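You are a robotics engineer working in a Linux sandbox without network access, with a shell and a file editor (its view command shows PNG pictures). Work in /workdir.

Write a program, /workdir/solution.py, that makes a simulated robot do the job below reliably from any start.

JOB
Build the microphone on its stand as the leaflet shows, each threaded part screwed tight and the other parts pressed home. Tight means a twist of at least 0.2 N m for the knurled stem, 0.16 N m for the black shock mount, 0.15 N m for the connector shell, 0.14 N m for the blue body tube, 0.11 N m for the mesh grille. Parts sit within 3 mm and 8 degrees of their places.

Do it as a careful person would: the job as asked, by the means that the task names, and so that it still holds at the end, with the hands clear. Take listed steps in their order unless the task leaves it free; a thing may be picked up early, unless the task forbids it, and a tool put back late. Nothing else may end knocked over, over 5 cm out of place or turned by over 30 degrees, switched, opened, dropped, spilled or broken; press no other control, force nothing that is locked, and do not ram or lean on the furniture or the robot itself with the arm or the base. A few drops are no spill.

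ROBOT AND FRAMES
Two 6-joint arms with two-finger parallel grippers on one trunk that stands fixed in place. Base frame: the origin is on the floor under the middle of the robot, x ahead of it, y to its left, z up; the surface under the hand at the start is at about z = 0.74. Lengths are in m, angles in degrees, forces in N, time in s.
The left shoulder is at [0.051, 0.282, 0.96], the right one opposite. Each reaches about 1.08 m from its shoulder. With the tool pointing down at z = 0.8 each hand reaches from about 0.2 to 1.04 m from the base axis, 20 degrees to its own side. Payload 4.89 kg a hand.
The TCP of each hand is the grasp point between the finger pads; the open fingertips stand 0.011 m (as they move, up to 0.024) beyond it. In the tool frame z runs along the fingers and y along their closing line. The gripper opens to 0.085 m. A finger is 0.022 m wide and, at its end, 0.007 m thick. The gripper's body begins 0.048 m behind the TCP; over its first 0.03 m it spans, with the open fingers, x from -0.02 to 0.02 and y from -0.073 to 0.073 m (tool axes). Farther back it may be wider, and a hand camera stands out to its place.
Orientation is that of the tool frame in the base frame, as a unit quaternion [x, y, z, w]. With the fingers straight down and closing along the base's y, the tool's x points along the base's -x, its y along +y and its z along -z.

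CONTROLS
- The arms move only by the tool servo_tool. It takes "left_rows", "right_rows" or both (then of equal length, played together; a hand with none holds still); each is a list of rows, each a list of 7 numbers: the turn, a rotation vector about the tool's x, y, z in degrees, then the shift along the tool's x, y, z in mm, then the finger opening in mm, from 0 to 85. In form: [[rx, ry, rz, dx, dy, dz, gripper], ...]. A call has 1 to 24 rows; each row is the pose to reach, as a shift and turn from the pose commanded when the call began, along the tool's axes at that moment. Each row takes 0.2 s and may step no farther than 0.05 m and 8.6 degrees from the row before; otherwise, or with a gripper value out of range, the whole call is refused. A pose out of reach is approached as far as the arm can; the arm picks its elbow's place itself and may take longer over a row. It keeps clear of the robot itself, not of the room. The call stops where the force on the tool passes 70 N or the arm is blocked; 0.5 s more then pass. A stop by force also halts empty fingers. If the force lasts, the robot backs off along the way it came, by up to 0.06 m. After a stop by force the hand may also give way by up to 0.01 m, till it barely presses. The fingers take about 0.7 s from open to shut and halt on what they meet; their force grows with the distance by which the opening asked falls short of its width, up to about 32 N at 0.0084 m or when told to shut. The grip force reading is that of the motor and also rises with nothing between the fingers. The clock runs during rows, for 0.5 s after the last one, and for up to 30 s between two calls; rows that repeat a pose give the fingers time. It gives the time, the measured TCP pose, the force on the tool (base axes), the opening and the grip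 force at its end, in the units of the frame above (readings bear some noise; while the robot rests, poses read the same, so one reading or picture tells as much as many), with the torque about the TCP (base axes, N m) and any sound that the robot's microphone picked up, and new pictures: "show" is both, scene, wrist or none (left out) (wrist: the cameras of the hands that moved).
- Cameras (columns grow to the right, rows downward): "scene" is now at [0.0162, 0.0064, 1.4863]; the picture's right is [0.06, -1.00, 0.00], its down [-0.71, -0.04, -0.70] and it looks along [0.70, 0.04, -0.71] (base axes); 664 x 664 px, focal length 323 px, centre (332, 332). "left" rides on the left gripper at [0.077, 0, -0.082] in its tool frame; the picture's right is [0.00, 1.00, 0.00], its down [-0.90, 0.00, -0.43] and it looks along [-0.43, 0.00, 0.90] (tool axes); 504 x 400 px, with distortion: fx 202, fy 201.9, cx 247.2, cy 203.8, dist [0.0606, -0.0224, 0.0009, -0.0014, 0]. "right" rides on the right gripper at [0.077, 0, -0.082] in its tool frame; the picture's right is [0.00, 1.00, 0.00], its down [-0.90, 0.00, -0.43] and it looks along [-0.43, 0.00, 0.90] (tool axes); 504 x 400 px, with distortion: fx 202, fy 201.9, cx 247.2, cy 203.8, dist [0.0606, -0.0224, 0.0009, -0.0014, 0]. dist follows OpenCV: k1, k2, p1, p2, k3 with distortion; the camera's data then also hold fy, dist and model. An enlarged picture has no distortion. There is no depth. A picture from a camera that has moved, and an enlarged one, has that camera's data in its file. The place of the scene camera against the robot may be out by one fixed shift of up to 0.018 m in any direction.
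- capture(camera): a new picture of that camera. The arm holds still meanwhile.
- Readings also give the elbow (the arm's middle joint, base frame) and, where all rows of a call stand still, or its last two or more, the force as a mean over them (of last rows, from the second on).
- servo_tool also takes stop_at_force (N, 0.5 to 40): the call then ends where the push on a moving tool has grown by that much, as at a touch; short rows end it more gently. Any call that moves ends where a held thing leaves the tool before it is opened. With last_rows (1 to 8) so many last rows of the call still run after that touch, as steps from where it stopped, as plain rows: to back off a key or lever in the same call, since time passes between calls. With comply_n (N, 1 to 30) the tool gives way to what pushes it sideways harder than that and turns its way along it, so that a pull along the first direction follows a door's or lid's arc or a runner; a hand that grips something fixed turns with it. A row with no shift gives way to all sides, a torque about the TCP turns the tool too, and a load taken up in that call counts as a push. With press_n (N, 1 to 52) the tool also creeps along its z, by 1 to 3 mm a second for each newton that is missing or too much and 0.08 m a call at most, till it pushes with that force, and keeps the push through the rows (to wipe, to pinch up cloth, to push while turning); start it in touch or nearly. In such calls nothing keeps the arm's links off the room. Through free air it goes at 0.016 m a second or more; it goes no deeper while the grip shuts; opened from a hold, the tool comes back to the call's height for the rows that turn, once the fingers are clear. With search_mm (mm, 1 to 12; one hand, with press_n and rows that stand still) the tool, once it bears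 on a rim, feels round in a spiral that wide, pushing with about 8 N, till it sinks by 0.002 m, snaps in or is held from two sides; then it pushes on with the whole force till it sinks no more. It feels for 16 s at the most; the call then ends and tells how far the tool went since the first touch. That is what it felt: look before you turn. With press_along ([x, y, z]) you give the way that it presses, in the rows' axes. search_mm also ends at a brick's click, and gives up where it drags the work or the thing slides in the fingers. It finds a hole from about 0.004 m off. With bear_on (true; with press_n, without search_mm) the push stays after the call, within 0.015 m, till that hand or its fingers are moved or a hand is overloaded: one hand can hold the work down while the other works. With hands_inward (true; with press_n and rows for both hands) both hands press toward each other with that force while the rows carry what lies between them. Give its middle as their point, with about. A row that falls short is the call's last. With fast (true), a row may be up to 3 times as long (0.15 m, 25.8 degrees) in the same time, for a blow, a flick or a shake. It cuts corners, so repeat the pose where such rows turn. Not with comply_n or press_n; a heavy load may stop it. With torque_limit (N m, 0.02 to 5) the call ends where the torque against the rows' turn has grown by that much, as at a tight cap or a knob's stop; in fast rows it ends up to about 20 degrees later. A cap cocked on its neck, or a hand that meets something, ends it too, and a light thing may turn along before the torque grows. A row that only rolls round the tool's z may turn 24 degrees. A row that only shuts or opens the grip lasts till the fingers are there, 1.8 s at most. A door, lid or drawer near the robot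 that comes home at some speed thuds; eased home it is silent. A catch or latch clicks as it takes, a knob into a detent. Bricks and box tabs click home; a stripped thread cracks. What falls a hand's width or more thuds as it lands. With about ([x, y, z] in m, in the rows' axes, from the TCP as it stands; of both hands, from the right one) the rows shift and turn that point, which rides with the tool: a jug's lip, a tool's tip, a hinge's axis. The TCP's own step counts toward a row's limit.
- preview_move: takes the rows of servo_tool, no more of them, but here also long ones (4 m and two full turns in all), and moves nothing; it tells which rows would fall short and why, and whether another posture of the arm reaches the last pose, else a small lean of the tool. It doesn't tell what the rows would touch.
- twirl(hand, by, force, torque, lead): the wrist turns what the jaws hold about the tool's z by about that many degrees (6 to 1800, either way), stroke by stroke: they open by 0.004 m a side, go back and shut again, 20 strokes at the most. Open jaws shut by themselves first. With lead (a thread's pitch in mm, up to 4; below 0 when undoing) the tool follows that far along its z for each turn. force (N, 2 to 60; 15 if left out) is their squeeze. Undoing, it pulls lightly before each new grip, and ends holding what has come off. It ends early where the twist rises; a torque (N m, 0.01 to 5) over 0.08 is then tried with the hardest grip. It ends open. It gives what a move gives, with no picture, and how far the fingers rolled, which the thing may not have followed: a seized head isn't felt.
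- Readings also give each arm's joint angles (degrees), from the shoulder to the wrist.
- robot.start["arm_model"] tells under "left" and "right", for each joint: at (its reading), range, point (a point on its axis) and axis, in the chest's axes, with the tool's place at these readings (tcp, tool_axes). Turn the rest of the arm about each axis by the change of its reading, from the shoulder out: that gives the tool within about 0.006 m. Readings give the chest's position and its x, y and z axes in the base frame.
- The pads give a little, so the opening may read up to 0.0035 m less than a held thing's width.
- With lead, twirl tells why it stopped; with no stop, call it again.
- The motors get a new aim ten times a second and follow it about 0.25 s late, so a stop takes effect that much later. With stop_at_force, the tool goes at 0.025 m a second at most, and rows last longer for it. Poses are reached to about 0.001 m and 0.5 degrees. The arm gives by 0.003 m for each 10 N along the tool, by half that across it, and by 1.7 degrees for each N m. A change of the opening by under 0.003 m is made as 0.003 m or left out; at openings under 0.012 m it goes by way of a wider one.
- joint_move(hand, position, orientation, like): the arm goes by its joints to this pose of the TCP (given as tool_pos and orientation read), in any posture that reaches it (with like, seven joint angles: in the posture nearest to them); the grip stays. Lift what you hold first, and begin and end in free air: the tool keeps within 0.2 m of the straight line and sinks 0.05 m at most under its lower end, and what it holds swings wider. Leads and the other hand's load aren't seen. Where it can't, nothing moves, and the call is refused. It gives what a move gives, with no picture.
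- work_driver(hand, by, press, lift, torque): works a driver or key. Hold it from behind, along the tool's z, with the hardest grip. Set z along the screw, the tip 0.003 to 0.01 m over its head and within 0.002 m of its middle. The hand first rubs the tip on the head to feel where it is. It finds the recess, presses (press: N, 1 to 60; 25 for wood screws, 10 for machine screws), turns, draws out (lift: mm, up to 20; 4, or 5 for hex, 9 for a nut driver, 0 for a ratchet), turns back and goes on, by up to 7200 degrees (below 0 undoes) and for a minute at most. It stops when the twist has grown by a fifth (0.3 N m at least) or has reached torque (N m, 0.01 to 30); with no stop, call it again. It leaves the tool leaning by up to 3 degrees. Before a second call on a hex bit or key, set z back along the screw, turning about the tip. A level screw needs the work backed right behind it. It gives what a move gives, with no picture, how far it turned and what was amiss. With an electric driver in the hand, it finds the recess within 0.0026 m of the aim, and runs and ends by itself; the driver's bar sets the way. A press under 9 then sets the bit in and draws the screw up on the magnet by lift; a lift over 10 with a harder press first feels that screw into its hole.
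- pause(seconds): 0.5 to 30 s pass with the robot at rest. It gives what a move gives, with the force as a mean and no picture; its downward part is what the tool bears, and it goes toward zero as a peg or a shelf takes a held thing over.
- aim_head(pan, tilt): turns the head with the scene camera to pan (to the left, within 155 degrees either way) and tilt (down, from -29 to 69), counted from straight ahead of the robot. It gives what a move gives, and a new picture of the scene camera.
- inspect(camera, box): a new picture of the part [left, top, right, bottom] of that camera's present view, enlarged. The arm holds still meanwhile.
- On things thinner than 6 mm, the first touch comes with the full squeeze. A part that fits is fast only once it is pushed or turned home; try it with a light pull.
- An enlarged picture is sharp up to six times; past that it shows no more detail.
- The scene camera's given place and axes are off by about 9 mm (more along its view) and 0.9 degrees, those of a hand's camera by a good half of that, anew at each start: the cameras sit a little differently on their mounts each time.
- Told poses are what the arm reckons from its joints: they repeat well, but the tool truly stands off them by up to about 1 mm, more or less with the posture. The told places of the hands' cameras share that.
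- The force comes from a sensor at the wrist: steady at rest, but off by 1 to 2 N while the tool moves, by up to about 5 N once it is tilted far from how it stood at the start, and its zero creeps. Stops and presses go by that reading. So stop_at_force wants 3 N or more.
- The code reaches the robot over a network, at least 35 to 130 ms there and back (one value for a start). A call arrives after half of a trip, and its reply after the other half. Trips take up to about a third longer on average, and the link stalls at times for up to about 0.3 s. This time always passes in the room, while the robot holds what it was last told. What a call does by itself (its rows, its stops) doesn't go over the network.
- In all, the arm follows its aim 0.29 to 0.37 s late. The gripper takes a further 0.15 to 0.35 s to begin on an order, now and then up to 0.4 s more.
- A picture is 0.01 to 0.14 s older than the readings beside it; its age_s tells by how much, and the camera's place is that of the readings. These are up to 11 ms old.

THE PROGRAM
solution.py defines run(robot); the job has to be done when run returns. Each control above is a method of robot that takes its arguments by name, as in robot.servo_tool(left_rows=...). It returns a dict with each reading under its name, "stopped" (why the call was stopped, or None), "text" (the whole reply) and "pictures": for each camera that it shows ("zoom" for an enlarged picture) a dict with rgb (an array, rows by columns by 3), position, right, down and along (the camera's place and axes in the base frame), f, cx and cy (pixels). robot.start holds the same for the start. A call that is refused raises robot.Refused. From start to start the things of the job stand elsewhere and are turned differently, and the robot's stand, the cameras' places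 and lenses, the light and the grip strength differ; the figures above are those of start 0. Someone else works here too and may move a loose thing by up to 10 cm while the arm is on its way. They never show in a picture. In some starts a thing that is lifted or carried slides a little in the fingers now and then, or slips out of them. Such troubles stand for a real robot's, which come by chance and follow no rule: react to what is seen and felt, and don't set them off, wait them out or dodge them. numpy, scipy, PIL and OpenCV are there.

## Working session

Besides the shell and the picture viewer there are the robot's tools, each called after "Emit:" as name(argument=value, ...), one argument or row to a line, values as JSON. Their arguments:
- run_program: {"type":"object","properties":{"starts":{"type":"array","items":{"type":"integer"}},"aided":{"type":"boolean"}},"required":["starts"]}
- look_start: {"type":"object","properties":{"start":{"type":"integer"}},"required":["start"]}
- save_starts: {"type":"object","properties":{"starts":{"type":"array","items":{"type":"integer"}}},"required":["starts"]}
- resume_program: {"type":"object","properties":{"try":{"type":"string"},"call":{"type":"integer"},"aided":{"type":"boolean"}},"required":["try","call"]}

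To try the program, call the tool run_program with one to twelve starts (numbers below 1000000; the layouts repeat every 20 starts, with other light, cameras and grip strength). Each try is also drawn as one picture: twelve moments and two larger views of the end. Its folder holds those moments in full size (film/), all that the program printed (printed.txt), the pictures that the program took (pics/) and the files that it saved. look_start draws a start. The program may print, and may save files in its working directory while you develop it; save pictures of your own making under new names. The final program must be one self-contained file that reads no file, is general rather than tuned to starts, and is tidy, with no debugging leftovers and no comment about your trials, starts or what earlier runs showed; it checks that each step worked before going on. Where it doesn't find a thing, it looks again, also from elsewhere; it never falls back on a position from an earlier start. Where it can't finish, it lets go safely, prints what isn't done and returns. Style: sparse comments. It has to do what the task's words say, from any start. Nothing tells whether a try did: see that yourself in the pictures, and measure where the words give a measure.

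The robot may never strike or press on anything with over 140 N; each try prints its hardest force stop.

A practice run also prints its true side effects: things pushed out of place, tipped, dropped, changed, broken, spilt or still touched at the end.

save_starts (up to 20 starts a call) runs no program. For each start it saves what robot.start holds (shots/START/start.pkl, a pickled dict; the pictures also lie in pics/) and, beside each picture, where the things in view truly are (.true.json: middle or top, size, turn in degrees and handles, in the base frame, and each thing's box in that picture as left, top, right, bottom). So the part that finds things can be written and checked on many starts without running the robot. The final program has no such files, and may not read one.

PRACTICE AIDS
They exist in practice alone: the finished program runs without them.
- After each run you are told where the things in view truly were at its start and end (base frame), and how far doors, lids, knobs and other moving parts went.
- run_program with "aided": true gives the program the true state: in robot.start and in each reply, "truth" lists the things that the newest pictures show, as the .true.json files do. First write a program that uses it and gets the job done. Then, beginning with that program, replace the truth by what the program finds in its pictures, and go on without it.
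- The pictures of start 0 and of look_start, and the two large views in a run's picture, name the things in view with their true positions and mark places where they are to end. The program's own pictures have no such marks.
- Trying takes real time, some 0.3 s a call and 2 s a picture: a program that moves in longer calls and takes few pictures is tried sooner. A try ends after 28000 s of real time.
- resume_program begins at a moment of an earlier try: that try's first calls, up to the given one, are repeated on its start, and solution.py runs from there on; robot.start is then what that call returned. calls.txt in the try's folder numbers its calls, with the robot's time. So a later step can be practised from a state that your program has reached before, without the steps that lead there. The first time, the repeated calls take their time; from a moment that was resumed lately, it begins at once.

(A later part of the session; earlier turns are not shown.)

```bash
cd /workdir; cat src/h_plan.py
```

```text
# ---------------------------------------------------------------- choosing grasps and places

# The ways to hold a part: the line along which the fingers close (None: any way across its axis),
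# the width there, and the heights at which they may touch, in mm.
GRIPS = {
    "damper": [(None, 42, (4.6,))],
    "stem": [(None, 26, (14, 21)), (EZ, 38, (19,))],
    "mount": [(None, 55, (26,))],
    "shell": [(None, 48, (20,))],
    "transformer": [(None, 34, (9,))],
    "circuit board": [(EX, 30, (24, 34, 44)), (EY, 2, (43,)), (EZ, 49, (24.5,))],
    "tube": [(None, 47.8, (25, 40, 55, 70))],
    "deck": [(None, 22, (14,)), (None, 44, (7,))],
    "capsule": [(EX, 32, (26,)), (EY, 9, (26,)), (EZ, 42, (21,)),
                *((turn(EY, angle) @ EX, 32, (26,)) for angle in (-40, -20, 20, 40))],
    "grille": [(None, 50.3, (22, 36, 50, 62)), (EZ, 71.5, (35.75,))],
    "pop screen": [(EY, 11.6, (238,))],
}

# Where on the pad the part may lie: to the side and behind the fingertip in mm, and the cost of that.
PADS = [(0, 14, 0), (0, 8, 0.3), (0, 4, 0.8), (6, 5, 1), (-6, 5, 1), (8.5, 2.5, 1.6), (-8.5, 2.5, 1.6)]
APPROACH = 0.045
STEEPEST = 72
GOOD = 5

Grasp = namedtuple("Grasp", "T width opening cost")
Move = namedtuple("Move", "cost hand thing grasp goal")


def grasps(thing):
    """Batches of tool poses in the thing's frame that leave it untouched but for the pads, with their costs."""
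    for line, width, heights in GRIPS[thing.name]:
        lines = turn(EZ, np.arange(0, 360, 15.0))[:, 0] if line is None else [line, -line]
        R = np.concatenate([swing(EY, y) @ turn(EY, np.arange(0, 360, 10.0)) for y in lines])
        R = R[angle_between(R[:, :, 2] @ rot(thing.T).T, -EZ) < STEEPEST]
        for height in heights:
            for x, depth, cost in PADS:
                T = pose(EZ * height * MM - R @ [x * MM, 0, fingertip(width * MM) - depth * MM], R)
                balls = np.vstack([finger_balls((width + 3) * MM), hand_balls(width * MM)])
                free = (thing.distance(apply(T, balls[:, :3])) - balls[:, 3]).min(axis=-1) > 0.5 * MM
                slant = np.abs(axis_of(thing.T @ T[free], 1)[:, 2])
                yield T[free], width * MM, cost + 4 * slant + abs(height * MM - thing.middle[2]) / 0.03 + (line is EZ)


def grasps_from_above(thing):
    joint = next(joint for joint in JOINTS if joint.name == thing.name)
    spins = np.arange(0, 360, 15.0 if joint.line is None else 180.0)
    T = pose(EZ * (joint.tips * MM + fingertip(joint.width * MM)), turn(EZ, spins) @ DOWN)
    return [(T, joint.width * MM, 0)]


def passable(hand, poses, width, spare, ignore, margin=12 * MM):
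    """Which of the tool poses the hand can go to, grip at and rise from."""
    ok, opening = np.arange(len(poses)), min(width + spare, WIDEST)
    for move, gape in ((poses, opening), (poses, width), (poses @ pose([0, 0, -APPROACH]), opening),
                       (poses @ pose([0, 0, -APPROACH / 2]), opening), (shifted(poses, EZ * 0.03), width)):
        if len(ok):
            ok = ok[hand.clearance(move[ok], gape, ignore, margin) > 0]
    return ok


def lean_cost(T):
    return (angle_between(axis_of(T), -EZ) / 45) ** 2


def feasible(hand, thing, batches, ignore=()):
    """The grasps that the hand can take the thing by, the best first."""
    found = []
    for T, width, costs in batches:
        tools, left = thing.T @ T, np.arange(len(T))
        costs = costs + lean_cost(tools) + 0.2 * hand.effort(tools) + 2 * hand.distrust(tools)
        for spare, margin, dearer in ((0.006, 2 * MM, 3), (0.006, 12 * MM, 1), (0.012, 12 * MM, 0)):
            ok = left[passable(hand, tools[left], width, spare, (thing, *ignore), margin)]
            found += [Grasp(T[i], width, min(width + spare, WIDEST), costs[i] + dearer) for i in ok]
            left = ok
    best = {grasp.T.tobytes(): grasp for grasp in found}
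    return sorted(best.values(), key=lambda grasp: grasp.cost)


def free_spots(world, thing, count=10):
    """Places on the board with room for a hand all round, near the thing and the stand, and their costs."""
    spots = apply(world.bench.T, grid(*(BOARD_HALF - 0.035 - thing.reach / 2), 0.02))
    room = np.min([world.distance(spots + EZ * z, (thing,)) - radius
                   for z, radius in ((0.01, 0.045 + thing.reach / 2), (0.1, 0.1), (0.2, 0.14))], axis=0)
    costs = 25 * np.maximum(-room, 0) + norm(spots - thing.centre()) + 0.5 * norm(spots - pos(world.stack.T))
    costs[world.distance(spots + EZ * 0.01, (thing,)) < thing.reach + 0.008] = np.inf
    chosen = []
    while len(chosen) < count and np.isfinite(costs.min()):
        chosen.append((spots[costs.argmin()], costs.min()))
        costs[norm(spots - chosen[-1][0]) < 0.07] = np.inf
    return chosen


def fit_to_rest(rest, options):
    """Those of the grasps with which a thing can be set down in a pose, the best first."""
    usable = [grasp._replace(cost=grasp.cost + lean_cost(rest @ grasp.T)) for grasp in options
              if angle_between(axis_of(rest @ grasp.T), -EZ) < STEEPEST
              and apply(rest @ grasp.T, finger_corners(grasp.width))[:, 2].min() > 0.7 * MM]
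    balls = {width: hand_balls(width + 0.012) for width in {grasp.width for grasp in usable}}
    usable = [grasp for grasp in usable
              if np.all(apply(rest @ grasp.T, balls[grasp.width][:, :3])[:, 2] > balls[grasp.width][:, 3] + 3 * MM)]
    return sorted(usable, key=lambda grasp: grasp.cost)


def goals_for(world, thing, tilt):
    """Poses to put a thing down in, and their costs, which are high where it couldn't be taken on from there."""
    rests, spots, now = thing.resting(tilt, np.arange(0, 360, 20)), free_spots(world, thing), thing.T
    goals = np.array([shifted(rest, spot) for spot, _ in spots for rest in rests]).reshape(-1, 4, 4)
    thing.T = rests[0]
    onward = [Grasp(T, width, width, cost) for batch, width, costs in (grasps if tilt else grasps_from_above)(thing)
              for T, cost in zip(batch, np.broadcast_to(costs, len(batch)))]
    thing.T = now
    if tilt:
        onward = fit_to_rest(thing.resting(0, [0])[0], fit_to_rest(rests[0], onward))
    prospects = np.full(len(goals), 9.0)
    for grasp in onward[:12] if tilt else onward[::len(onward) // 2]:
        for hand in world.hands:
            left = np.flatnonzero(prospects > grasp.cost - onward[0].cost)
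            ok = passable(hand, goals[left] @ grasp.T, grasp.width, 0.02, (thing,), 0.02)
            prospects[left[ok]] = grasp.cost - onward[0].cost
    return goals, prospects + np.repeat([cost for _, cost in spots], len(rests))


def plan_move(hand, thing, options, goals, costs):
    """The best way to bring a thing to one of the goals with one of the grasps."""
    best = None
    ranked = fit_to_rest(shifted(goals[0], -EZ * BOARD), options) if len(goals) else []
    for grasp in ranked[:10] + ranked[10:130:4]:
        left = np.flatnonzero(grasp.cost + costs < (best.cost - 0.3 if best else np.inf))
        ok = left[passable(hand, goals[left] @ grasp.T, grasp.width, 0.012, (thing,))]
        if len(ok):
            turns = np.abs(hand.chain.inverse(goals[ok] @ grasp.T)[0] - hand.chain.inverse(thing.T @ grasp.T)[0])
            i = ok[np.argmin(costs[ok] + turns.max(axis=-1) / 360 + hand.distrust(goals[ok] @ grasp.T))]
            best = Move(grasp.cost + costs[i], hand, thing, grasp, goals[i])
    return best


def best_move(world, thing):
    """The best way to stand a thing up at a free spot, or else to lay it where it can be stood up."""
    options = [(hand, feasible(hand, thing, grasps(thing))) for hand in world.hands_for(thing.centre())]
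    lying, moves = [tilt for tilt in STANCES[thing.name] if abs(tilt - 90) < 10 and thing.tilt > 45], []
    for tilt in [0] + lying if any(found for _, found in options) else []:
        goals, costs = goals_for(world, thing, tilt)
        costs += (3.5 + 3 * thing.moves) * bool(tilt)
        moves += [plan_move(hand, thing, found, goals, costs + 0.3 * rank) for rank, (hand, found) in enumerate(options)]
        if any(move and move.cost < GOOD for move in moves):
            break
    return min(filter(None, moves), key=lambda move: move.cost, default=None)


def clearing_move(world, point, spare):
    """A move that takes one of the parts nearest to a point away from it."""
    loose = [thing for thing in world.known((spare, world.stack)) if thing.name != "pop screen"]
    for thing in sorted(loose, key=lambda thing: norm(thing.centre() - point) - thing.reach + 0.05 * thing.moves)[:3]:
        if norm(thing.centre() - point) - thing.reach < 0.16 and (move := best_move(world, thing)):
            return move
    return None


def freeing_move(world, part):
    """A move of the part itself, or of a neighbour if that makes it much easier."""
    move = best_move(world, part)
    if move is None or move.cost > 2 * GOOD:
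        other = clearing_move(world, part.centre(), part)
        if other and move:
            T, other.thing.T = other.thing.T, None
            after, other.thing.T = best_move(world, part), T
            other = other if after and after.cost < move.cost - 2 else None
        move = other or move
    return move
```

```bash
cd /workdir; cat src/i_job.py
```

```text
# ---------------------------------------------------------------- the job

SQUEEZE = 0.011
LEAD = 1.0
STROKE = 120


class Job:
    def __init__(self, robot):
        self.world, self.todo = World(robot), list(JOINTS)

    def do(self):
        self.world.begin()
        while self.todo:
            self.insist(self.todo[0])
            self.todo.pop(0)

    def insist(self, joint):
        for attempt in range(9):
            try:
                if attempt:
                    self.let_go()
                    self.world.survey()
                self.secure()
                return self.build_in(joint)
            except Trouble as trouble:
                print(f"{joint.name}: {trouble}")
        raise Trouble(f"the {joint.name} would not go in")

    def secure(self):
        """Moves the parts that lie so near the board's edge that they could fall."""
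        world = self.world
        for thing in sorted(world.known(), key=world.runway):
            for _ in range(4):
                if not thing.moves and world.runway(thing) < 0.03 and (move := best_move(world, thing)):
                    self.carry_out(move)

    def seat(self, joint, height=None):
        aside = -SOCKET if joint.name == "pop screen" else 0
        return self.world.stack.T @ pose(np.array([0, aside, joint.seat if height is None else height]) * MM)

    def over_seat(self, joint, T):
        """How far a pose of the part lies beside its seat, and above it."""
        offset = pos(T) - pos(self.seat(joint))
        return norm(offset[:2]), offset[2]

    def build_in(self, joint):
        world, part = self.world, self.world.things[joint.name]
        hand, grasp = self.prepare(joint, part)
        self.take(hand, part, grasp)
        beside, above = self.over_seat(joint, hand.pose @ hand.hold)
        snapped = False
        if beside > 3 * MM or above > entry(joint):
            self.lift(hand)
            snapped = self.mate(hand, joint)
        sure = self.screw(hand, joint) if joint.twist else self.push_home(hand, joint) or snapped
        self.release(hand, part, self.seat(joint, joint.rest))
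        self.verify(hand, joint, part, (4 if sure else 2) * MM)
        world.stack.add(part.name, inv(world.stack.T) @ self.seat(joint))
        del world.things[part.name]

    def prepare(self, joint, part):
        """Gets the part to stand where it can be taken from above; returns the hand and the grasp."""
        world, turned = self.world, not joint.keyed
        for _ in range(24):
            if world.stack.T is None:
                raise Trouble("the foot is nowhere to be seen")
            if part.T is None:
                part.T = self.seat(joint, joint.rest)
            hand, grasp = self.from_above(joint, part)
            if hand is None and part.seen_by is None:
                self.sight_part(world.hands_for(part.centre())[0], part)
            elif hand is None:
                self.carry_out(self.next_move(joint, part))
            elif not turned:
                world.sight_foot(hand)
                turned, world.stack.seen_by = True, None
            elif world.stack.seen_by is not hand:
                point = pos(self.seat(joint, joint.rim))
                world.sight_stack(hand, world.look(hand, point, 0.05))
            elif part.seen_by is not hand:
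                self.sight_part(hand, part)
            else:
                return hand, grasp
        raise Trouble(f"the {part.name} can't be got ready")

    def sight_part(self, hand, part):
        if self.world.on_stack(part) or (part.name == "pop screen" and part.tilt < 20):
            self.sight_upright(hand, part)
        else:
            self.world.sight(hand, part)

    def sight_upright(self, hand, part):
        """Measures a part that sticks in something."""
        world, others = self.world, self.world.placed(part)
        top = part.hull[:, 2].max()
        radius = min(part.reach, 0.05)
        point = apply(part.T, EZ[None] * max(top - radius, top / 2))[0]
        views = world.look(hand, point, radius + 0.025, 2, 0.05 + min(radius, top / 2), part)
        shifts = np.concatenate([grid(0.008, 0.008, 2 * MM) + EZ * z * MM for z in range(-8, 13, 2)])
        search(views, part, part.T[None], shifts, 2 * MM, others, grain=int(part.reach / radius * 12))
        for span in (4 * MM, 2 * MM, MM):
            match = fit(views, part, [3, 3, 3, 3, 3, 3], span, others)
        if np.mean(match) < 0.25:
            part.lose()
        part.seen_by = hand

    def top_grasps(self, part):
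        ignore = (self.world.stack,) * bool(self.world.on_stack(part))
        for hand in self.world.hands_for(part.centre()) if part.tilt < 20 else ():
            yield from ((hand, grasp) for grasp in feasible(hand, part, grasps_from_above(part), ignore))

    def from_above(self, joint, part):
        """A hand and an upright grasp that serve both to take the part and to set it in."""
        return next(((hand, grasp) for hand, grasp in self.top_grasps(part)
                     if self.seat_for(hand, joint, inv(grasp.T)) is not None), (None, None))

    def next_move(self, joint, part):
        """The next move toward building a part in: of the part itself, or of another that is in the way."""
        world, move = self.world, None
        if any(self.top_grasps(part)):
            move = clearing_move(world, pos(self.seat(joint)), part)
        elif part.name == "pop screen":
            move = clearing_move(world, pos(part.T), part)
        move = move or (freeing_move(world, part) if part.name != "pop screen" else None)
        if move is None:
            raise Trouble(f"no hand can get at the {part.name}")
        return move

    def seat_for(self, hand, joint, hold):
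        """The part's seat, turned so that the hand has the most room there."""
        seats = self.seat(joint) @ pose(R=turn(EZ, np.arange(0, 360, 180.0 if joint.keyed else 15.0)))
        tools, ignore = seats @ inv(hold), (self.world.stack, self.world.things[joint.name])
        moves = [shifted(tools, EZ * rise) for rise in (0, 0.04, 0.09)]
        moves += [tools @ pose(R=turn(EZ, roll)) for roll in range(20, STROKE + 21, 30) if joint.twist]
        held, hand.held = hand.held, None
        room = np.min([hand.clearance(T, min(joint.width * MM + 0.02, WIDEST), ignore) for T in moves], axis=0)
        hand.held = held
        costs = hand.effort(tools) + hand.distrust(tools) - 200 * np.minimum(room, 0.012)
        return seats[np.where(room > 0, costs, np.inf).argmin()] if room.max() > 0 else None

    def take(self, hand, part, grasp):
        T = part.T @ grasp.T
        hand.travel(T @ pose([0, 0, -APPROACH]), grasp.opening)
        hand.settle(hand.aim)
        part.seen_by = None
        if hand.feel(T, 4 * MM) and gap(hand.pose, T)[0] > 2.5 * MM:
            hand.fail(f"something is in the way of the fingers at the {part.name}")
        hand.rest()
        hold = squared(inv(hand.pose) @ part.T, inv(grasp.T), part)
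        hand.grip(grasp.width - SQUEEZE)
        if not -6 * MM < hand.width - grasp.width < 2.5 * MM:
            hand.fail(f"the fingers did not get hold of the {part.name}")
        view, T = self.hold_view(hand, part, hold), hand.pose @ hold
        shifts = np.outer(np.arange(-14, 15) * MM, unit(np.cross(axis_of(hand.pose, 1), EZ)))
        scores = rate(view, part, T[None], shifts, MM, view.blockers + self.world.placed(part), 16)[0]
        if scores.max() > scores[norm(shifts) < 3.5 * MM].max() + 0.15:
            raise Trouble(f"the {part.name} has moved")
        hand.held, hand.hold, part.T = part, hold, None
        hand.imprint, hand.down = view.imprint(part, T), -EZ @ rot(hand.pose)

    def lift(self, hand):
        if hand.feel(shifted(hand.aim, EZ * 0.03), 3 * MM, 12):
            hand.fail(f"the {hand.held.name} doesn't come free")

    @staticmethod
    def hold_view(hand, part, hold):
        return hand.picture(part.centre(hand.pose @ hold), min(part.reach + 0.015, 0.06))

    def check_hold(self, hand):
        """Takes note if the part has slid or turned in the fingers, and tells by what angle it turned."""
        if len(hand.imprint[0]) < 30:
            return 0
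        view, down = self.hold_view(hand, hand.held, hand.hold), -EZ @ rot(hand.pose)
        ways = unit(np.linspace(hand.down, down, 1 + 2 * (angle_between(hand.down, down) > 15)) * [1, 0, 1])
        slides = (np.arange(-10, 41)[:, None, None] * 0.4 * MM * ways).reshape(-1, 3)
        angles, pads = np.arange(-24.0, 25), pose([0, 0, fingertip(hand.width) - 0.01])
        turned = pads @ pose(R=turn(EY, angles)) @ inv(pads) @ hand.hold
        scores = np.array([view.likeness(hand.imprint, hand.pose @ shifted(T, slides)) for T in turned])
        scores -= 0.03 * np.tanh(np.abs(angles) / 2)[:, None] + 0.002 * np.abs(angles)[:, None]
        scores -= 0.03 * np.tanh(norm(slides) / MM) + 0.003 * norm(slides) / MM
        i, j = np.unravel_index(scores.argmax(), scores.shape)
        hand.hold, hand.down = shifted(turned[i], slides[j]), down
        return abs(angles[i])

    def check_stack(self, hand):
        """Makes sure, with the part over it, that the stand hasn't been moved."""
        stack, T = self.world.stack, self.world.stack.T
        view = hand.picture(pos(T) + EZ * 0.03, 0.11)
        others = self.world.placed(stack) + hand.held.placed(hand.pose @ hand.hold)
        before = fit([view], stack, [FIXED] * 6, MM, others)[0]
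        search([view], stack, T[None], grid(0.03, 0.03, 2 * MM), 2 * MM, others, grain=30)
        match = fit([view], stack, [3, 3, FIXED, FIXED, FIXED, 1], 3 * MM, others)[0]
        moved, stack.T = gap(stack.T, T)[0], T
        if max(before, match) < 0.2 or (moved > 2.5 * MM and match > before + 0.08):
            raise Trouble("the stand has been moved")

    def carry_out(self, move):
        """Moves a thing as planned, or first has a close look at it, after which the plan may change."""
        hand, thing = move.hand, move.thing
        if thing.seen_by is not hand:
            return self.world.sight(hand, thing)
        thing.moves += abs(thing.tilt - angle_between(axis_of(move.goal), EZ)) < 45
        self.take(hand, thing, move.grasp)
        self.lift(hand)
        self.put_down(hand, move.goal)

    def put_down(self, hand, goal):
        hand.travel(shifted(goal @ inv(hand.hold), EZ * 0.025))
        self.check_hold(hand)
        T = goal @ inv(hand.hold)
        hand.line(shifted(T, EZ * 0.02))
        if not hand.feel(shifted(T, EZ * 3 * MM), 3 * MM):
            hand.feel(shifted(T, -EZ * 4 * MM), 0.7 * MM, 4)
        self.release(hand, hand.held, goal)

    def release(self, hand, part, T):
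        hand.held = None
        hand.grip(max(hand.opening, hand.width + 0.012 * (hand.opening < hand.width - MM)))
        hand.rest(0.8)
        part.T, part.seen_by = T, None
        hand.line(hand.aim @ pose([0, 0, -APPROACH]), 0.008)

    def mate(self, hand, joint):
        """Brings the held part over its seat and feels for the way in: touch, rise, shift a little, touch again.

        Tells whether the part has snapped home already."""
        seat = self.seat_for(hand, joint, hand.hold)
        if seat is None:
            raise Trouble("the hand has no room over the stand")
        rim, depth = shifted(seat, EZ * (joint.rim - joint.seat) * MM), (joint.rim - joint.seat) * MM - entry(joint)

        def over(offset):
            return shifted(rim @ inv(hand.hold), offset)

        def where():
            return pos(hand.pose @ hand.hold) - pos(rim)

        def check():
            if self.check_hold(hand) > 3:
                raise Trouble("the part has turned in the fingers")

        top = apply(self.world.stack.T, self.world.stack.hull)[:, 2].max()
        hand.travel(over(EZ * (0.025 if joint.name == "pop screen" else top - pos(rim)[2] + 0.02)))
        self.check_stack(hand)
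        check()
        if joint.name == "pop screen":
            self.see_blade(hand)
        if hand.feel(over(EZ * 0.014), 4 * MM):
            raise Trouble("the part met something above its place")
        hand.settle(over(EZ * 0.012))
        hand.rest()
        bias, field = where() * [1, 1, 0], grid(4 * MM, 4 * MM, 0.1 * MM)
        belief = 1 / (1 + (norm(field) / (0.8 * MM)) ** 2) ** 2
        hand.feel(over(EZ * 3 * MM - bias), 2 * MM)
        for count in range(30):
            if where()[2] > (4.5 if count == 0 else 1.2) * MM:
                check()
            if where()[2] > 4.5 * MM:
                raise Trouble("the part met something above its place")
            guess = field[ndimage.gaussian_filter(belief.reshape(81, 81), 3).argmax()]
            T = over(guess - bias + EZ * (1.5 * MM + max(where()[2], 0) * (count > 0)))
            hand.servo([shifted(hand.aim, EZ * max(0, pos(T)[2] - pos(hand.aim)[2])),
                        shifted(T, np.array([1.5, -1.5, 1]) * MM), T])
            hand.touch(-EZ * (where()[2] + depth + 1.5 * MM), 0.3 * MM, 3.5)
            landed = where()
            if landed[2] > -depth and joint.nudge and hand.press(joint.nudge * (1 + count / 40)):
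                return True
            if where()[2] < -depth:
                check()
            if where()[2] < -depth:
                return False
            bias += (landed - guess) * [1, 1, 0] / (count + 2)
            belief *= 1 - 0.9 / (1 + np.exp(np.minimum((norm((field - landed)[:, :2]) / MM - 0.4) / 0.05, 50)))
        hand.fail("the part found no way in")

    def see_blade(self, hand):
        """Measures the far end of the pop screen together with the socket under it."""
        pop, stack = hand.held, self.world.stack
        view = hand.picture(pos(hand.pose @ hand.hold), 0.05)
        pop.T = hand.pose @ hand.hold
        for span in (6 * MM, 3 * MM, 1.5 * MM):
            fit([view], pop, [FIXED, FIXED, FIXED, 1, 1, FIXED], span, self.world.placed(pop), about=hand.pose)
        known = stack.T
        for span in (3 * MM, 1.5 * MM):
            fit([view], stack, [1, 1, FIXED, FIXED, FIXED, FIXED], span, self.world.placed(stack))
        hand.hold = inv(hand.pose) @ shifted(pop.T, pos(known) - pos(stack.T))
        pop.T, stack.T = None, known

    def above_seat(self, hand, joint):
        return self.over_seat(joint, hand.pose @ hand.hold)[1]

    def push_home(self, hand, joint):
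        """Tells whether the part was heard to snap in."""
        hand.feel(shifted(hand.aim, -EZ * max(self.above_seat(hand, joint) + MM, MM)), MM)
        snapped = hand.heard("snap")
        for force in (joint.push, joint.push + 8):
            snapped |= hand.press(force, 10)
            if snapped or self.above_seat(hand, joint) < 0.5 * MM:
                break
        return snapped

    def screw(self, hand, joint):
        """Runs the thread down and tightens it; tells whether it took as many turns as it should."""
        hand.feel(shifted(hand.aim, -EZ * max(self.above_seat(hand, joint) - MM, MM)), 0.7 * MM, 4)
        slid = pos(hand.hold)[2] - joint.tips * MM - fingertip(joint.width * MM)
        part, start, hand.held, turned, firm = hand.held, rot(hand.pose), None, 0, 0
        part.T = self.seat(joint, joint.rest)
        for stroke in range(7):
            rolled, resisted = hand.twirl(STROKE, LEAD)
            self.roll_back(hand, start, max(slid, 0) * (stroke == 0))
            turned += rolled
            if resisted:
                break
        for _ in range(20):
            # A quick stroke springs back from the thread's end, so the last strokes are slow ones.
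            slow = resisted
            rolled, resisted = self.stroke(hand, joint, *((1, joint.twist) if slow else (4, 0.16)))
            turned += rolled
            firm = firm + (1 + slow) * resisted if slow or resisted else 0
            if slow and firm >= 4:
                return turned > 800
        raise Trouble("the thread did not get tight")

    @staticmethod
    def roll_back(hand, R, sink=0.0):
        T = pose(pos(hand.aim) - EZ * sink, R)
        hand.servo(between(hand.aim, T, int(gap(hand.aim, T)[1] / 8) + 1))

    def stroke(self, hand, joint, step, torque):
        """Turns with the hardest grip; returns the angle turned and whether the torque was reached."""
        start, opening = rot(hand.aim), hand.opening
        hand.grip(joint.width * MM - SQUEEZE)
        reached = hand.servo(hand.aim @ pose(R=turn(EZ, np.arange(1, 25.0) * step)), torque_limit=torque)
        rolled = norm(rotvec(start.T @ rot(hand.aim)))
        hand.grip(opening)
        self.roll_back(hand, start)
        return rolled, reached

    def verify(self, hand, joint, part, tolerance):
        part.T = self.seat(joint)
        self.sight_upright(hand, part)
        beside, above = self.over_seat(joint, part.T)
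        if beside > 3 * MM or not -4 * MM < above < tolerance or part.tilt > 5:
            raise Trouble(f"it sits {beside / MM:.1f} mm beside and {above / MM:.1f} mm above its place")
        self.world.stack.seen_by = None

    def let_go(self):
        """Puts down what a hand holds and gets the fingers clear."""
        for hand in self.world.hands:
            if hand.held is not None:
                self.lift(hand)
                part = hand.held
                part.T = hand.pose @ hand.hold
                grasp = Grasp(inv(hand.hold), hand.width, hand.width + 0.012, 0)
                hand.held = None
                moves = [plan_move(hand, part, [grasp], *goals_for(self.world, part, tilt))
                         for tilt in (0, *STANCES[part.name])]
                hand.held, part.T = part, None
                goal = next((move.goal for move in moves if move), None)
                if goal is None:
                    raise Trouble(f"there is no place to put the {part.name} down")
                self.put_down(hand, goal)
            elif gap(hand.aim, hand.home)[0] > 0.01 and hand.clearance(hand.aim[None])[0] < 0.01:
                hand.grip(hand.width + 0.008)
                hand.feel(hand.aim @ pose([0, 0, -APPROACH]), 4 * MM, 10)


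def entry(joint):
    """The height over its seat below which a part has surely entered."""
    gap_to_rest = joint.rim - (joint.seat if joint.nudge else joint.rest)
    return (joint.rim - joint.seat - min(gap_to_rest / 2, 3)) * MM


def squared(hold, planned, part):
    """The part's pose in the hand once the pads have centred it."""
    if len(GRIPS[part.name]) and GRIPS[part.name][0][0] is None and abs(axis_of(planned)[1]) < 0.5:
        R = swing(axis_of(hold), axis_of(hold) * [1, 0, 1]) @ rot(hold)
    else:
        line = EY @ rot(planned)
        R = swing(rot(hold) @ line, EY) @ rot(hold)
    contact = apply(inv(planned), np.array([[0, 0, fingertip(0.03) - 0.008]]))[0]
    p = apply(hold, contact[None])[0] * [1, 0, 1]
    return pose(p - R @ contact, R)


def run(robot):
    job = Job(robot)
    try:
        job.do()
    except (Trouble, robot.Refused) as trouble:
        print(f"Stopped: {trouble}. Not built in: {', '.join(joint.name for joint in job.todo)}.")
    try:
        job.let_go()
        for hand in job.world.hands:
            hand.park()
    except (Trouble, robot.Refused) as trouble:
        print(f"The hands are not clear: {trouble}.")
```

```bash
cd /workdir; cat dev/wrap.py; cat dev/ed.py; cat dev/t_run.py; cat dev/dry.py
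```

```text
"""Development wrapper: logs what the job does, against the truth where aided."""
import sys,os,time,pickle,functools,traceback; sys.path.insert(0,'/workdir/dev')
import full
from full import *
from mock import named
from vt import draw
np.set_printoptions(precision=2,suppress=True,linewidth=220)
S=type('S',(),dict(n=0,truth={},t=0,depth=0,job=None,pic=0,verbose=False,stop=None,troubles=0,limit=4,holds=[]))
LOG=open('log.txt','w')
def say(*a): print('%4d %5.0f'%(S.n,S.t),*a,flush=True,file=LOG)
class Spy:
    def __init__(s,robot): s._r=robot; s.start=robot.start; s.Refused=robot.Refused
    def __getattr__(s,k):
        def f(**kw):
            if S.troubles>S.limit or S.n>2600: say('GUARD'); raise SystemExit
            r=getattr(s._r,k)(**kw); S.n+=1; S.t=r.get('t',S.t)
            if k=='inspect': S.pic=r['pictures']['zoom']
            if 'truth' in r and r.get('pictures'): S.truth.update(named(r['truth']))
            extra=[l[:90] for l in r['text'].split('\n') if l.startswith(('heard','fingers rolled','sound'))]
            h=kw.get('hand') or ('left' if 'left_rows' in kw else 'right')
            if k=='twirl' and not r['stopped']: S.tw=getattr(S,'tw',[])+[r['fingers rolled']]
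            elif k=='twirl': say(' . twirl',sum(getattr(S,'tw',[])),'+',r['fingers rolled'],r['stopped'][:18],'z%.1f'%((r[h+'_tool_pos'][2]-BOARD)/MM),'j6',r[h+'_joint angles'][6],'w%.1f'%(r[h+'_width']/MM)); S.tw=[]
            elif r.get('stopped') and not ('stop_at_force' in kw or 'torque_limit' in kw): say(' . STOP',r['stopped'][:150],r[h+'_force'])
            elif extra or kw.get('press_n',0)>2 or 'torque_limit' in kw:
                say(' .',k[:5],{a:b for a,b in kw.items() if a in('press_n','torque_limit')} or '',extra or '',(r['stopped'] or '')[:18],'z%.1f'%((r[h+'_tool_pos'][2]-BOARD)/MM),'F',r[h+'_force'],'tz',r[h+'_wrist_torque'][2],'j6',r[h+'_joint angles'][6],'w%.1f'%(r[h+'_width']/MM))
            return r
        return f
def err(th,T=None):
    T=th.T if T is None else T
    t=S.truth.get(th.name)
    if T is None: return 'lost'
    if not t: return ''
    c=pos(T) if th.name=='foot' else th.centre(T); d=(c-t['centre'])/MM
    if th.name=='foot': return 'err %s yaw %.1f'%(d[:2],wrap(heading(axis_of(T,0))-t['yaw']))
    return 'err %s tilt %.0f/%.0f'%(d,angle_between(axis_of(T),EZ),t['tilt'])+(' yaw %.1f'%wrap(heading(axis_of(T,0))-t['yaw'],180) if th.name in('transformer','circuit board','capsule','pop screen') else '')
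def hook(cls,name,before=None,after=None):
    f=getattr(cls,name)
    @functools.wraps(f)
    def g(*a,**k):
        if before: before(*a,**k)
        try: r=f(*a,**k)
        except Trouble as e:
            if not hasattr(e,'told'): say('!! in',name,e,[f.name for f in traceback.extract_tb(e.__traceback__)[1:] if f.name!='g'])
            e.told=1; S.troubles+=name=='build_in' or name=='secure'; raise
        if after: after(r,*a,**k)
        return r
    setattr(cls,name,g)
last={}
def _fit(r,views,thing,*a,**k): last['fit']=(r,views,thing,thing.T)
hook(full,'fit',after=_fit)
def shot(tag):
    r,views,th,T=last['fit']; keep=th.T; th.T=T
    cv2.imwrite('o%04d_%s.jpg'%(S.n,tag.replace(' ','')),np.hstack([draw(v,[th]) for v in views])[...,::-1]); th.T=keep
    return 'm%s'%r
def _rating(r,*a,**k): last['rating']=last.get('rating',[])[-3:]+[r]
hook(World,'rating',after=_rating)
hook(World,'calibrate',after=lambda r,w,h:say('calibrated',h.name,pos(h.eye.fix)/MM,rotvec(rot(h.eye.fix)),shot('cal'),err(w.stack),'mat',h.eye.mat))
hook(World,'find_rest',after=lambda r,w,t:[say('  ',th.name,err(th)) for th in w.things.values() if th.T is None or th.name in S.truth and th.name!='foot' and norm((th.centre()-S.truth[th.name]['centre'])[:2])>.004] and 0 or say('surveyed; missing',[t.name for t in w.missing()]))
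def _find(r,w,views,th,tilts,places):
    if r[1] is not None and (r[0]<.9 or len(views)==1): say('  find',th.name,len(views),'%.2f'%r[0],err(th,r[1]))
hook(World,'find',after=_find)
hook(World,'sight',after=lambda r,w,h,th:say('sight',h.name,th.name,shot('sight'+th.name),np.array(last['rating'][-2:]),err(th)))
hook(World,'sight_stack',after=lambda r,w,h,*a:say('stack',h.name,shot('stack'),err(w.stack)))
hook(World,'sight_foot',after=lambda r,w,h,*a:say('foot',h.name,err(w.stack)))
hook(Job,'sight_upright',after=lambda r,j,h,th:say('upright',th.name,shot('up'+th.name),err(th),'over seat',np.array(j.over_seat(j.todo[0],th.T))/MM))
def _save(j,joint):
    say('=====',joint.name,'cpu %.0f'%time.process_time()); w=j.world; hs=w.hands; keep=(w.robot,[h.reply for h in hs])
    w.robot=None
    for h in hs: h.robot=None; h.reply={k:v for k,v in h.reply.items() if k!='pictures'}
    pickle.dump(j,open('job_%s_%d.pkl'%(joint.name.replace(' ',''),S.n),'wb'))
    w.robot=keep[0]
    for h in hs: h.robot=keep[0]
    if S.stop==joint.name: raise SystemExit
hook(Job,'insist',before=_save)
hook(Job,'build_in'); hook(Job,'secure')
hook(Job,'carry_out',before=lambda j,m:m.thing.seen_by is m.hand and say('shift',m.thing.name,m.hand.name,'cost %.1f'%m.cost,'lean %.0f->%.0f'%(angle_between(axis_of(m.thing.T@m.grasp.T),-EZ),angle_between(axis_of(m.goal@m.grasp.T),-EZ)),'tilt %.0f'%angle_between(axis_of(m.goal),EZ),'w%.0f'%(m.grasp.width/MM),'to',pos(m.goal)[:2]))
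def dump(h,kind,**k):
    p={a:b for a,b in S.pic.items() if a!='rgb'}; p['png']=cv2.imencode('.jpg',S.pic['rgb'],[1,97])[1]
    S.holds.append(dict(k,kind=kind,n=S.n,pic=p,tool=h.pose,hold=h.hold,width=h.width,fix=h.eye.fix,mat=h.eye.mat,name=h.held.name,truth=S.truth.get(h.held.name)))
    pickle.dump(S.holds,open('holds.pkl','wb'))
hook(Job,'take',after=lambda r,j,h,p,g:(say('took',p.name,'w%.1f'%(h.width/MM),'f',h.read('finger_force'),'marks',len(h.imprint[0]),err(p,h.pose@h.hold)),dump(h,'take')))
hook(View,'likeness',after=lambda r,*a:last.update(like=last['like']+[r]))
def _held(r,j,h):
    b=last['hold']; p=h.held; L=np.array(last['like']); dump(h,'check',before=b)
    d=(p.centre(h.hold)-p.centre(b))/MM
    if len(L): say('  SLID' if r or norm(d)>.1 else '  hold','%.2f/%.2f'%(L[24,10*L.shape[1]//51],L.max()),*([d,r] if r or norm(d)>.1 else []),err(p,h.pose@h.hold))
hook(Job,'check_hold',before=lambda j,h:last.update(hold=h.hold,like=[]),after=_held)
def _tight(r,j,h,joint,*a):
    if S.truth and S.verbose: h.robot.capture(camera=h.name); say('   yaws',[(k,S.truth[k]['yaw']) for k in ('foot','stem','mount','shell','tube','grille') if k in S.truth and (k==joint.name or k not in j.world.things or k=='foot')])
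hook(Job,'stroke',after=_tight)
hook(Job,'check_stack',after=lambda r,j,h:say('  hover',shot('hover'),(pos(last['fit'][3])-pos(j.world.stack.T))/MM))
hook(Job,'see_blade',before=lambda j,h:last.update(hold=h.hold),after=lambda r,j,h:say('  blade',shot('blade'),(pos(h.hold)-pos(last['hold']))/MM))
def _touch(r,h,way,step,force=4):
    if force==3.5 and h.held: j=S.job; say('  hop',(pos(h.pose@h.hold)-pos(j.seat(j.todo[0],j.todo[0].rim)))/MM,'S' if r else '',h.read('force'))
hook(Hand,'touch',after=_touch)
def run(robot,resume=None,stop=None,verbose=False,limit=4):
    spy=Spy(robot); S.stop,S.verbose,S.limit=stop,verbose,limit
    if resume:
        import glob; f=glob.glob('/workdir/runs/%s*/job_%s_*.pkl'%resume)[0]; S.n=int(f[:-4].split('_')[-1])
        st=pickle.load(open('/workdir/shots/0/start.pkl','rb')); spy.start={**st,**robot.start,'pictures':st['pictures']}
        j=pickle.load(open(f,'rb')); j.world.robot=spy
        for h in j.world.hands: h.robot=spy
        j.world.begin=lambda:0
        class Fake(Job):
            def __new__(c,r): return j
        S.job=j; del j.world.begin; World.begin=lambda s:0; full.Job=Fake
    else: hook(Job,'do',before=lambda j:setattr(S,'job',j))
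    try: full.run(spy)
    except SystemExit: pass
    except Exception: traceback.print_exc(file=sys.stdout)
    say('end cpu %.0f'%time.process_time()); print('left:',[j.name for j in S.job.todo],S.n,'calls')
def sub(f,a,b,cnt=1):
    f='/workdir/'+f; s=open(f).read(); assert a in s,(f,a); open(f,'w').write(s.replace(a,b,cnt))
def cut(f,a,b,new):
    f='/workdir/'+f; s=open(f).read(); i=s.index(a); j=s.index(b,i) if b else len(s); open(f,'w').write(s[:i]+new+s[j:])
"""Helpers to replay pictures of a run offline."""
from mock import *
def job(run,name):
    return pickle.load(open(glob.glob(f'/workdir/runs/{run}/job_{name}_*.pkl')[0],'rb'))
def pic(run,n,eye):
    f=f'/workdir/runs/{run}/pics/{n:03d}_zoom'; p=json.load(open(f+'.json')); p['rgb']=cv2.imread(f+'.png')[...,::-1]
    if 'f' not in p: p['f']=p['focal_px']
    v=View(p,eye); tool=v.told@inv(CAMERA); v.blockers=[(piece,tool) for piece in finger_pieces(.085)]; return v
"""Dry run of the planner: perfect robot, no vision."""
from mock import *
import full
class Dry(Mock):
    class Refused(Exception): pass
    def __init__(s,n): super().__init__(n); s.rows=0; s.hands={}
    def servo_tool(s,left_rows=None,right_rows=None,**k):
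        h=s.hands['left' if left_rows else 'right']; rows=np.array(left_rows or right_rows); s.rows+=len(rows)+3
        T=h.aim@pose(rows[-1,3:6]*MM,Rotation.from_rotvec(rows[-1,:3],degrees=True).as_matrix())
        return {**h.reply,'stopped':None,'text':'',h.name+'_tool_pos':pos(T),h.name+'_orientation':Rotation.from_matrix(rot(T)).as_quat(),h.name+'_width':getattr(s,'w',None) or rows[-1,6]*MM}
def look(w,hand,thing,radius,distance,point=None):
    w.look(hand,thing.centre() if point is None else point,radius,2,distance,thing); thing.seen_by=hand
Hand.rest=lambda h,s=0:0
Hand.picture=lambda h,p,r:type('V',(),dict(T=h.pose@CAMERA,blockers=[],imprint=lambda *a:0))()
World.sight=lambda w,h,t:look(w,h,t,t.reach+.02,.05+t.centre()[2]-BOARD)
World.sight_stack=lambda w,h,v,half=0:setattr(w.stack,'seen_by',h)
World.find_socket=lambda *a:0
full.fit=lambda *a,**k:np.ones(2)
full.search=lambda *a,**k:0
full.rate=lambda v,t,s,p,*a:np.zeros((1,len(p)))
World.survey=lambda w:[h.park() for h in w.hands]
Job.check_hold=lambda j,h:0
Job.check_stack=Job.see_blade=lambda j,h:0
Hand.twirl=lambda h,d,l:(900,True)
Job.stroke=lambda *a:(0,True)
_take=Job.take
def take(j,h,p,g):
    grip=Hand.grip
    def gr(h,o): h.robot.w=g.width; grip(h,o); h.robot.w=None
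    Hand.grip=gr
    try: _take(j,h,p,g)
    finally: Hand.grip=grip
Job.take=take
_co=Job.carry_out
def co(j,m):
    if m.thing.seen_by is m.hand: out.append('%s%s%s(%.1f %d>%d w%d)'%(m.thing.name[:4],'^' if angle_between(axis_of(m.goal),EZ)<5 and m.thing.tilt>5 else '~',m.hand.name[0],m.cost,angle_between(axis_of(m.thing.T@m.grasp.T),-EZ),angle_between(axis_of(m.goal@m.grasp.T),-EZ),m.grasp.width/MM))
    _co(j,m)
Job.carry_out=co
def build(n,seed=0):
    W,T=mock(n); r=Dry(n); W.robot=r; rng=np.random.default_rng(seed*100+n)
    for h in W.hands:
        h.robot=r; r.hands[h.name]=h; h.reply=r.servo_tool(**{h.name+'_rows':[[0]*6+[85]]})
    for th in W.things.values():
        if th.T is None:
            th.T=pose([0,0,5]); th.T=shifted(th.resting(STANCES[th.name][0],[rng.uniform(0,360)])[0],W.bench.T[:3,:3]@[.33,-.1,0]+pos(W.bench.T))
        elif seed and th.name not in('foot','pop screen'):
            c=pose(th.centre()); th.T=shifted(c@pose(R=turn(EZ,rng.normal(0,8)))@inv(c)@th.T,rng.normal(0,.002,3)*[1,1,0])
    j=Job(r); j.world=W; return j
if __name__=='__main__':
  for a in sys.argv[1:]:
    n,seed=int(a)%20,int(a)//20; j=build(n,seed); out=[]; t0=time.time()
    try:
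        for joint in JOINTS:
            j.secure(); j.build_in(joint)
    except Trouble as e:
        import traceback; out.append('FAIL %s: %s %s'%(joint.name,e,[f.name for f in traceback.extract_tb(e.__traceback__)[2:]]))
    print(a,' '.join(out),'%.0fs %d rows'%(time.time()-t0,j.world.robot.rows),flush=True)
```

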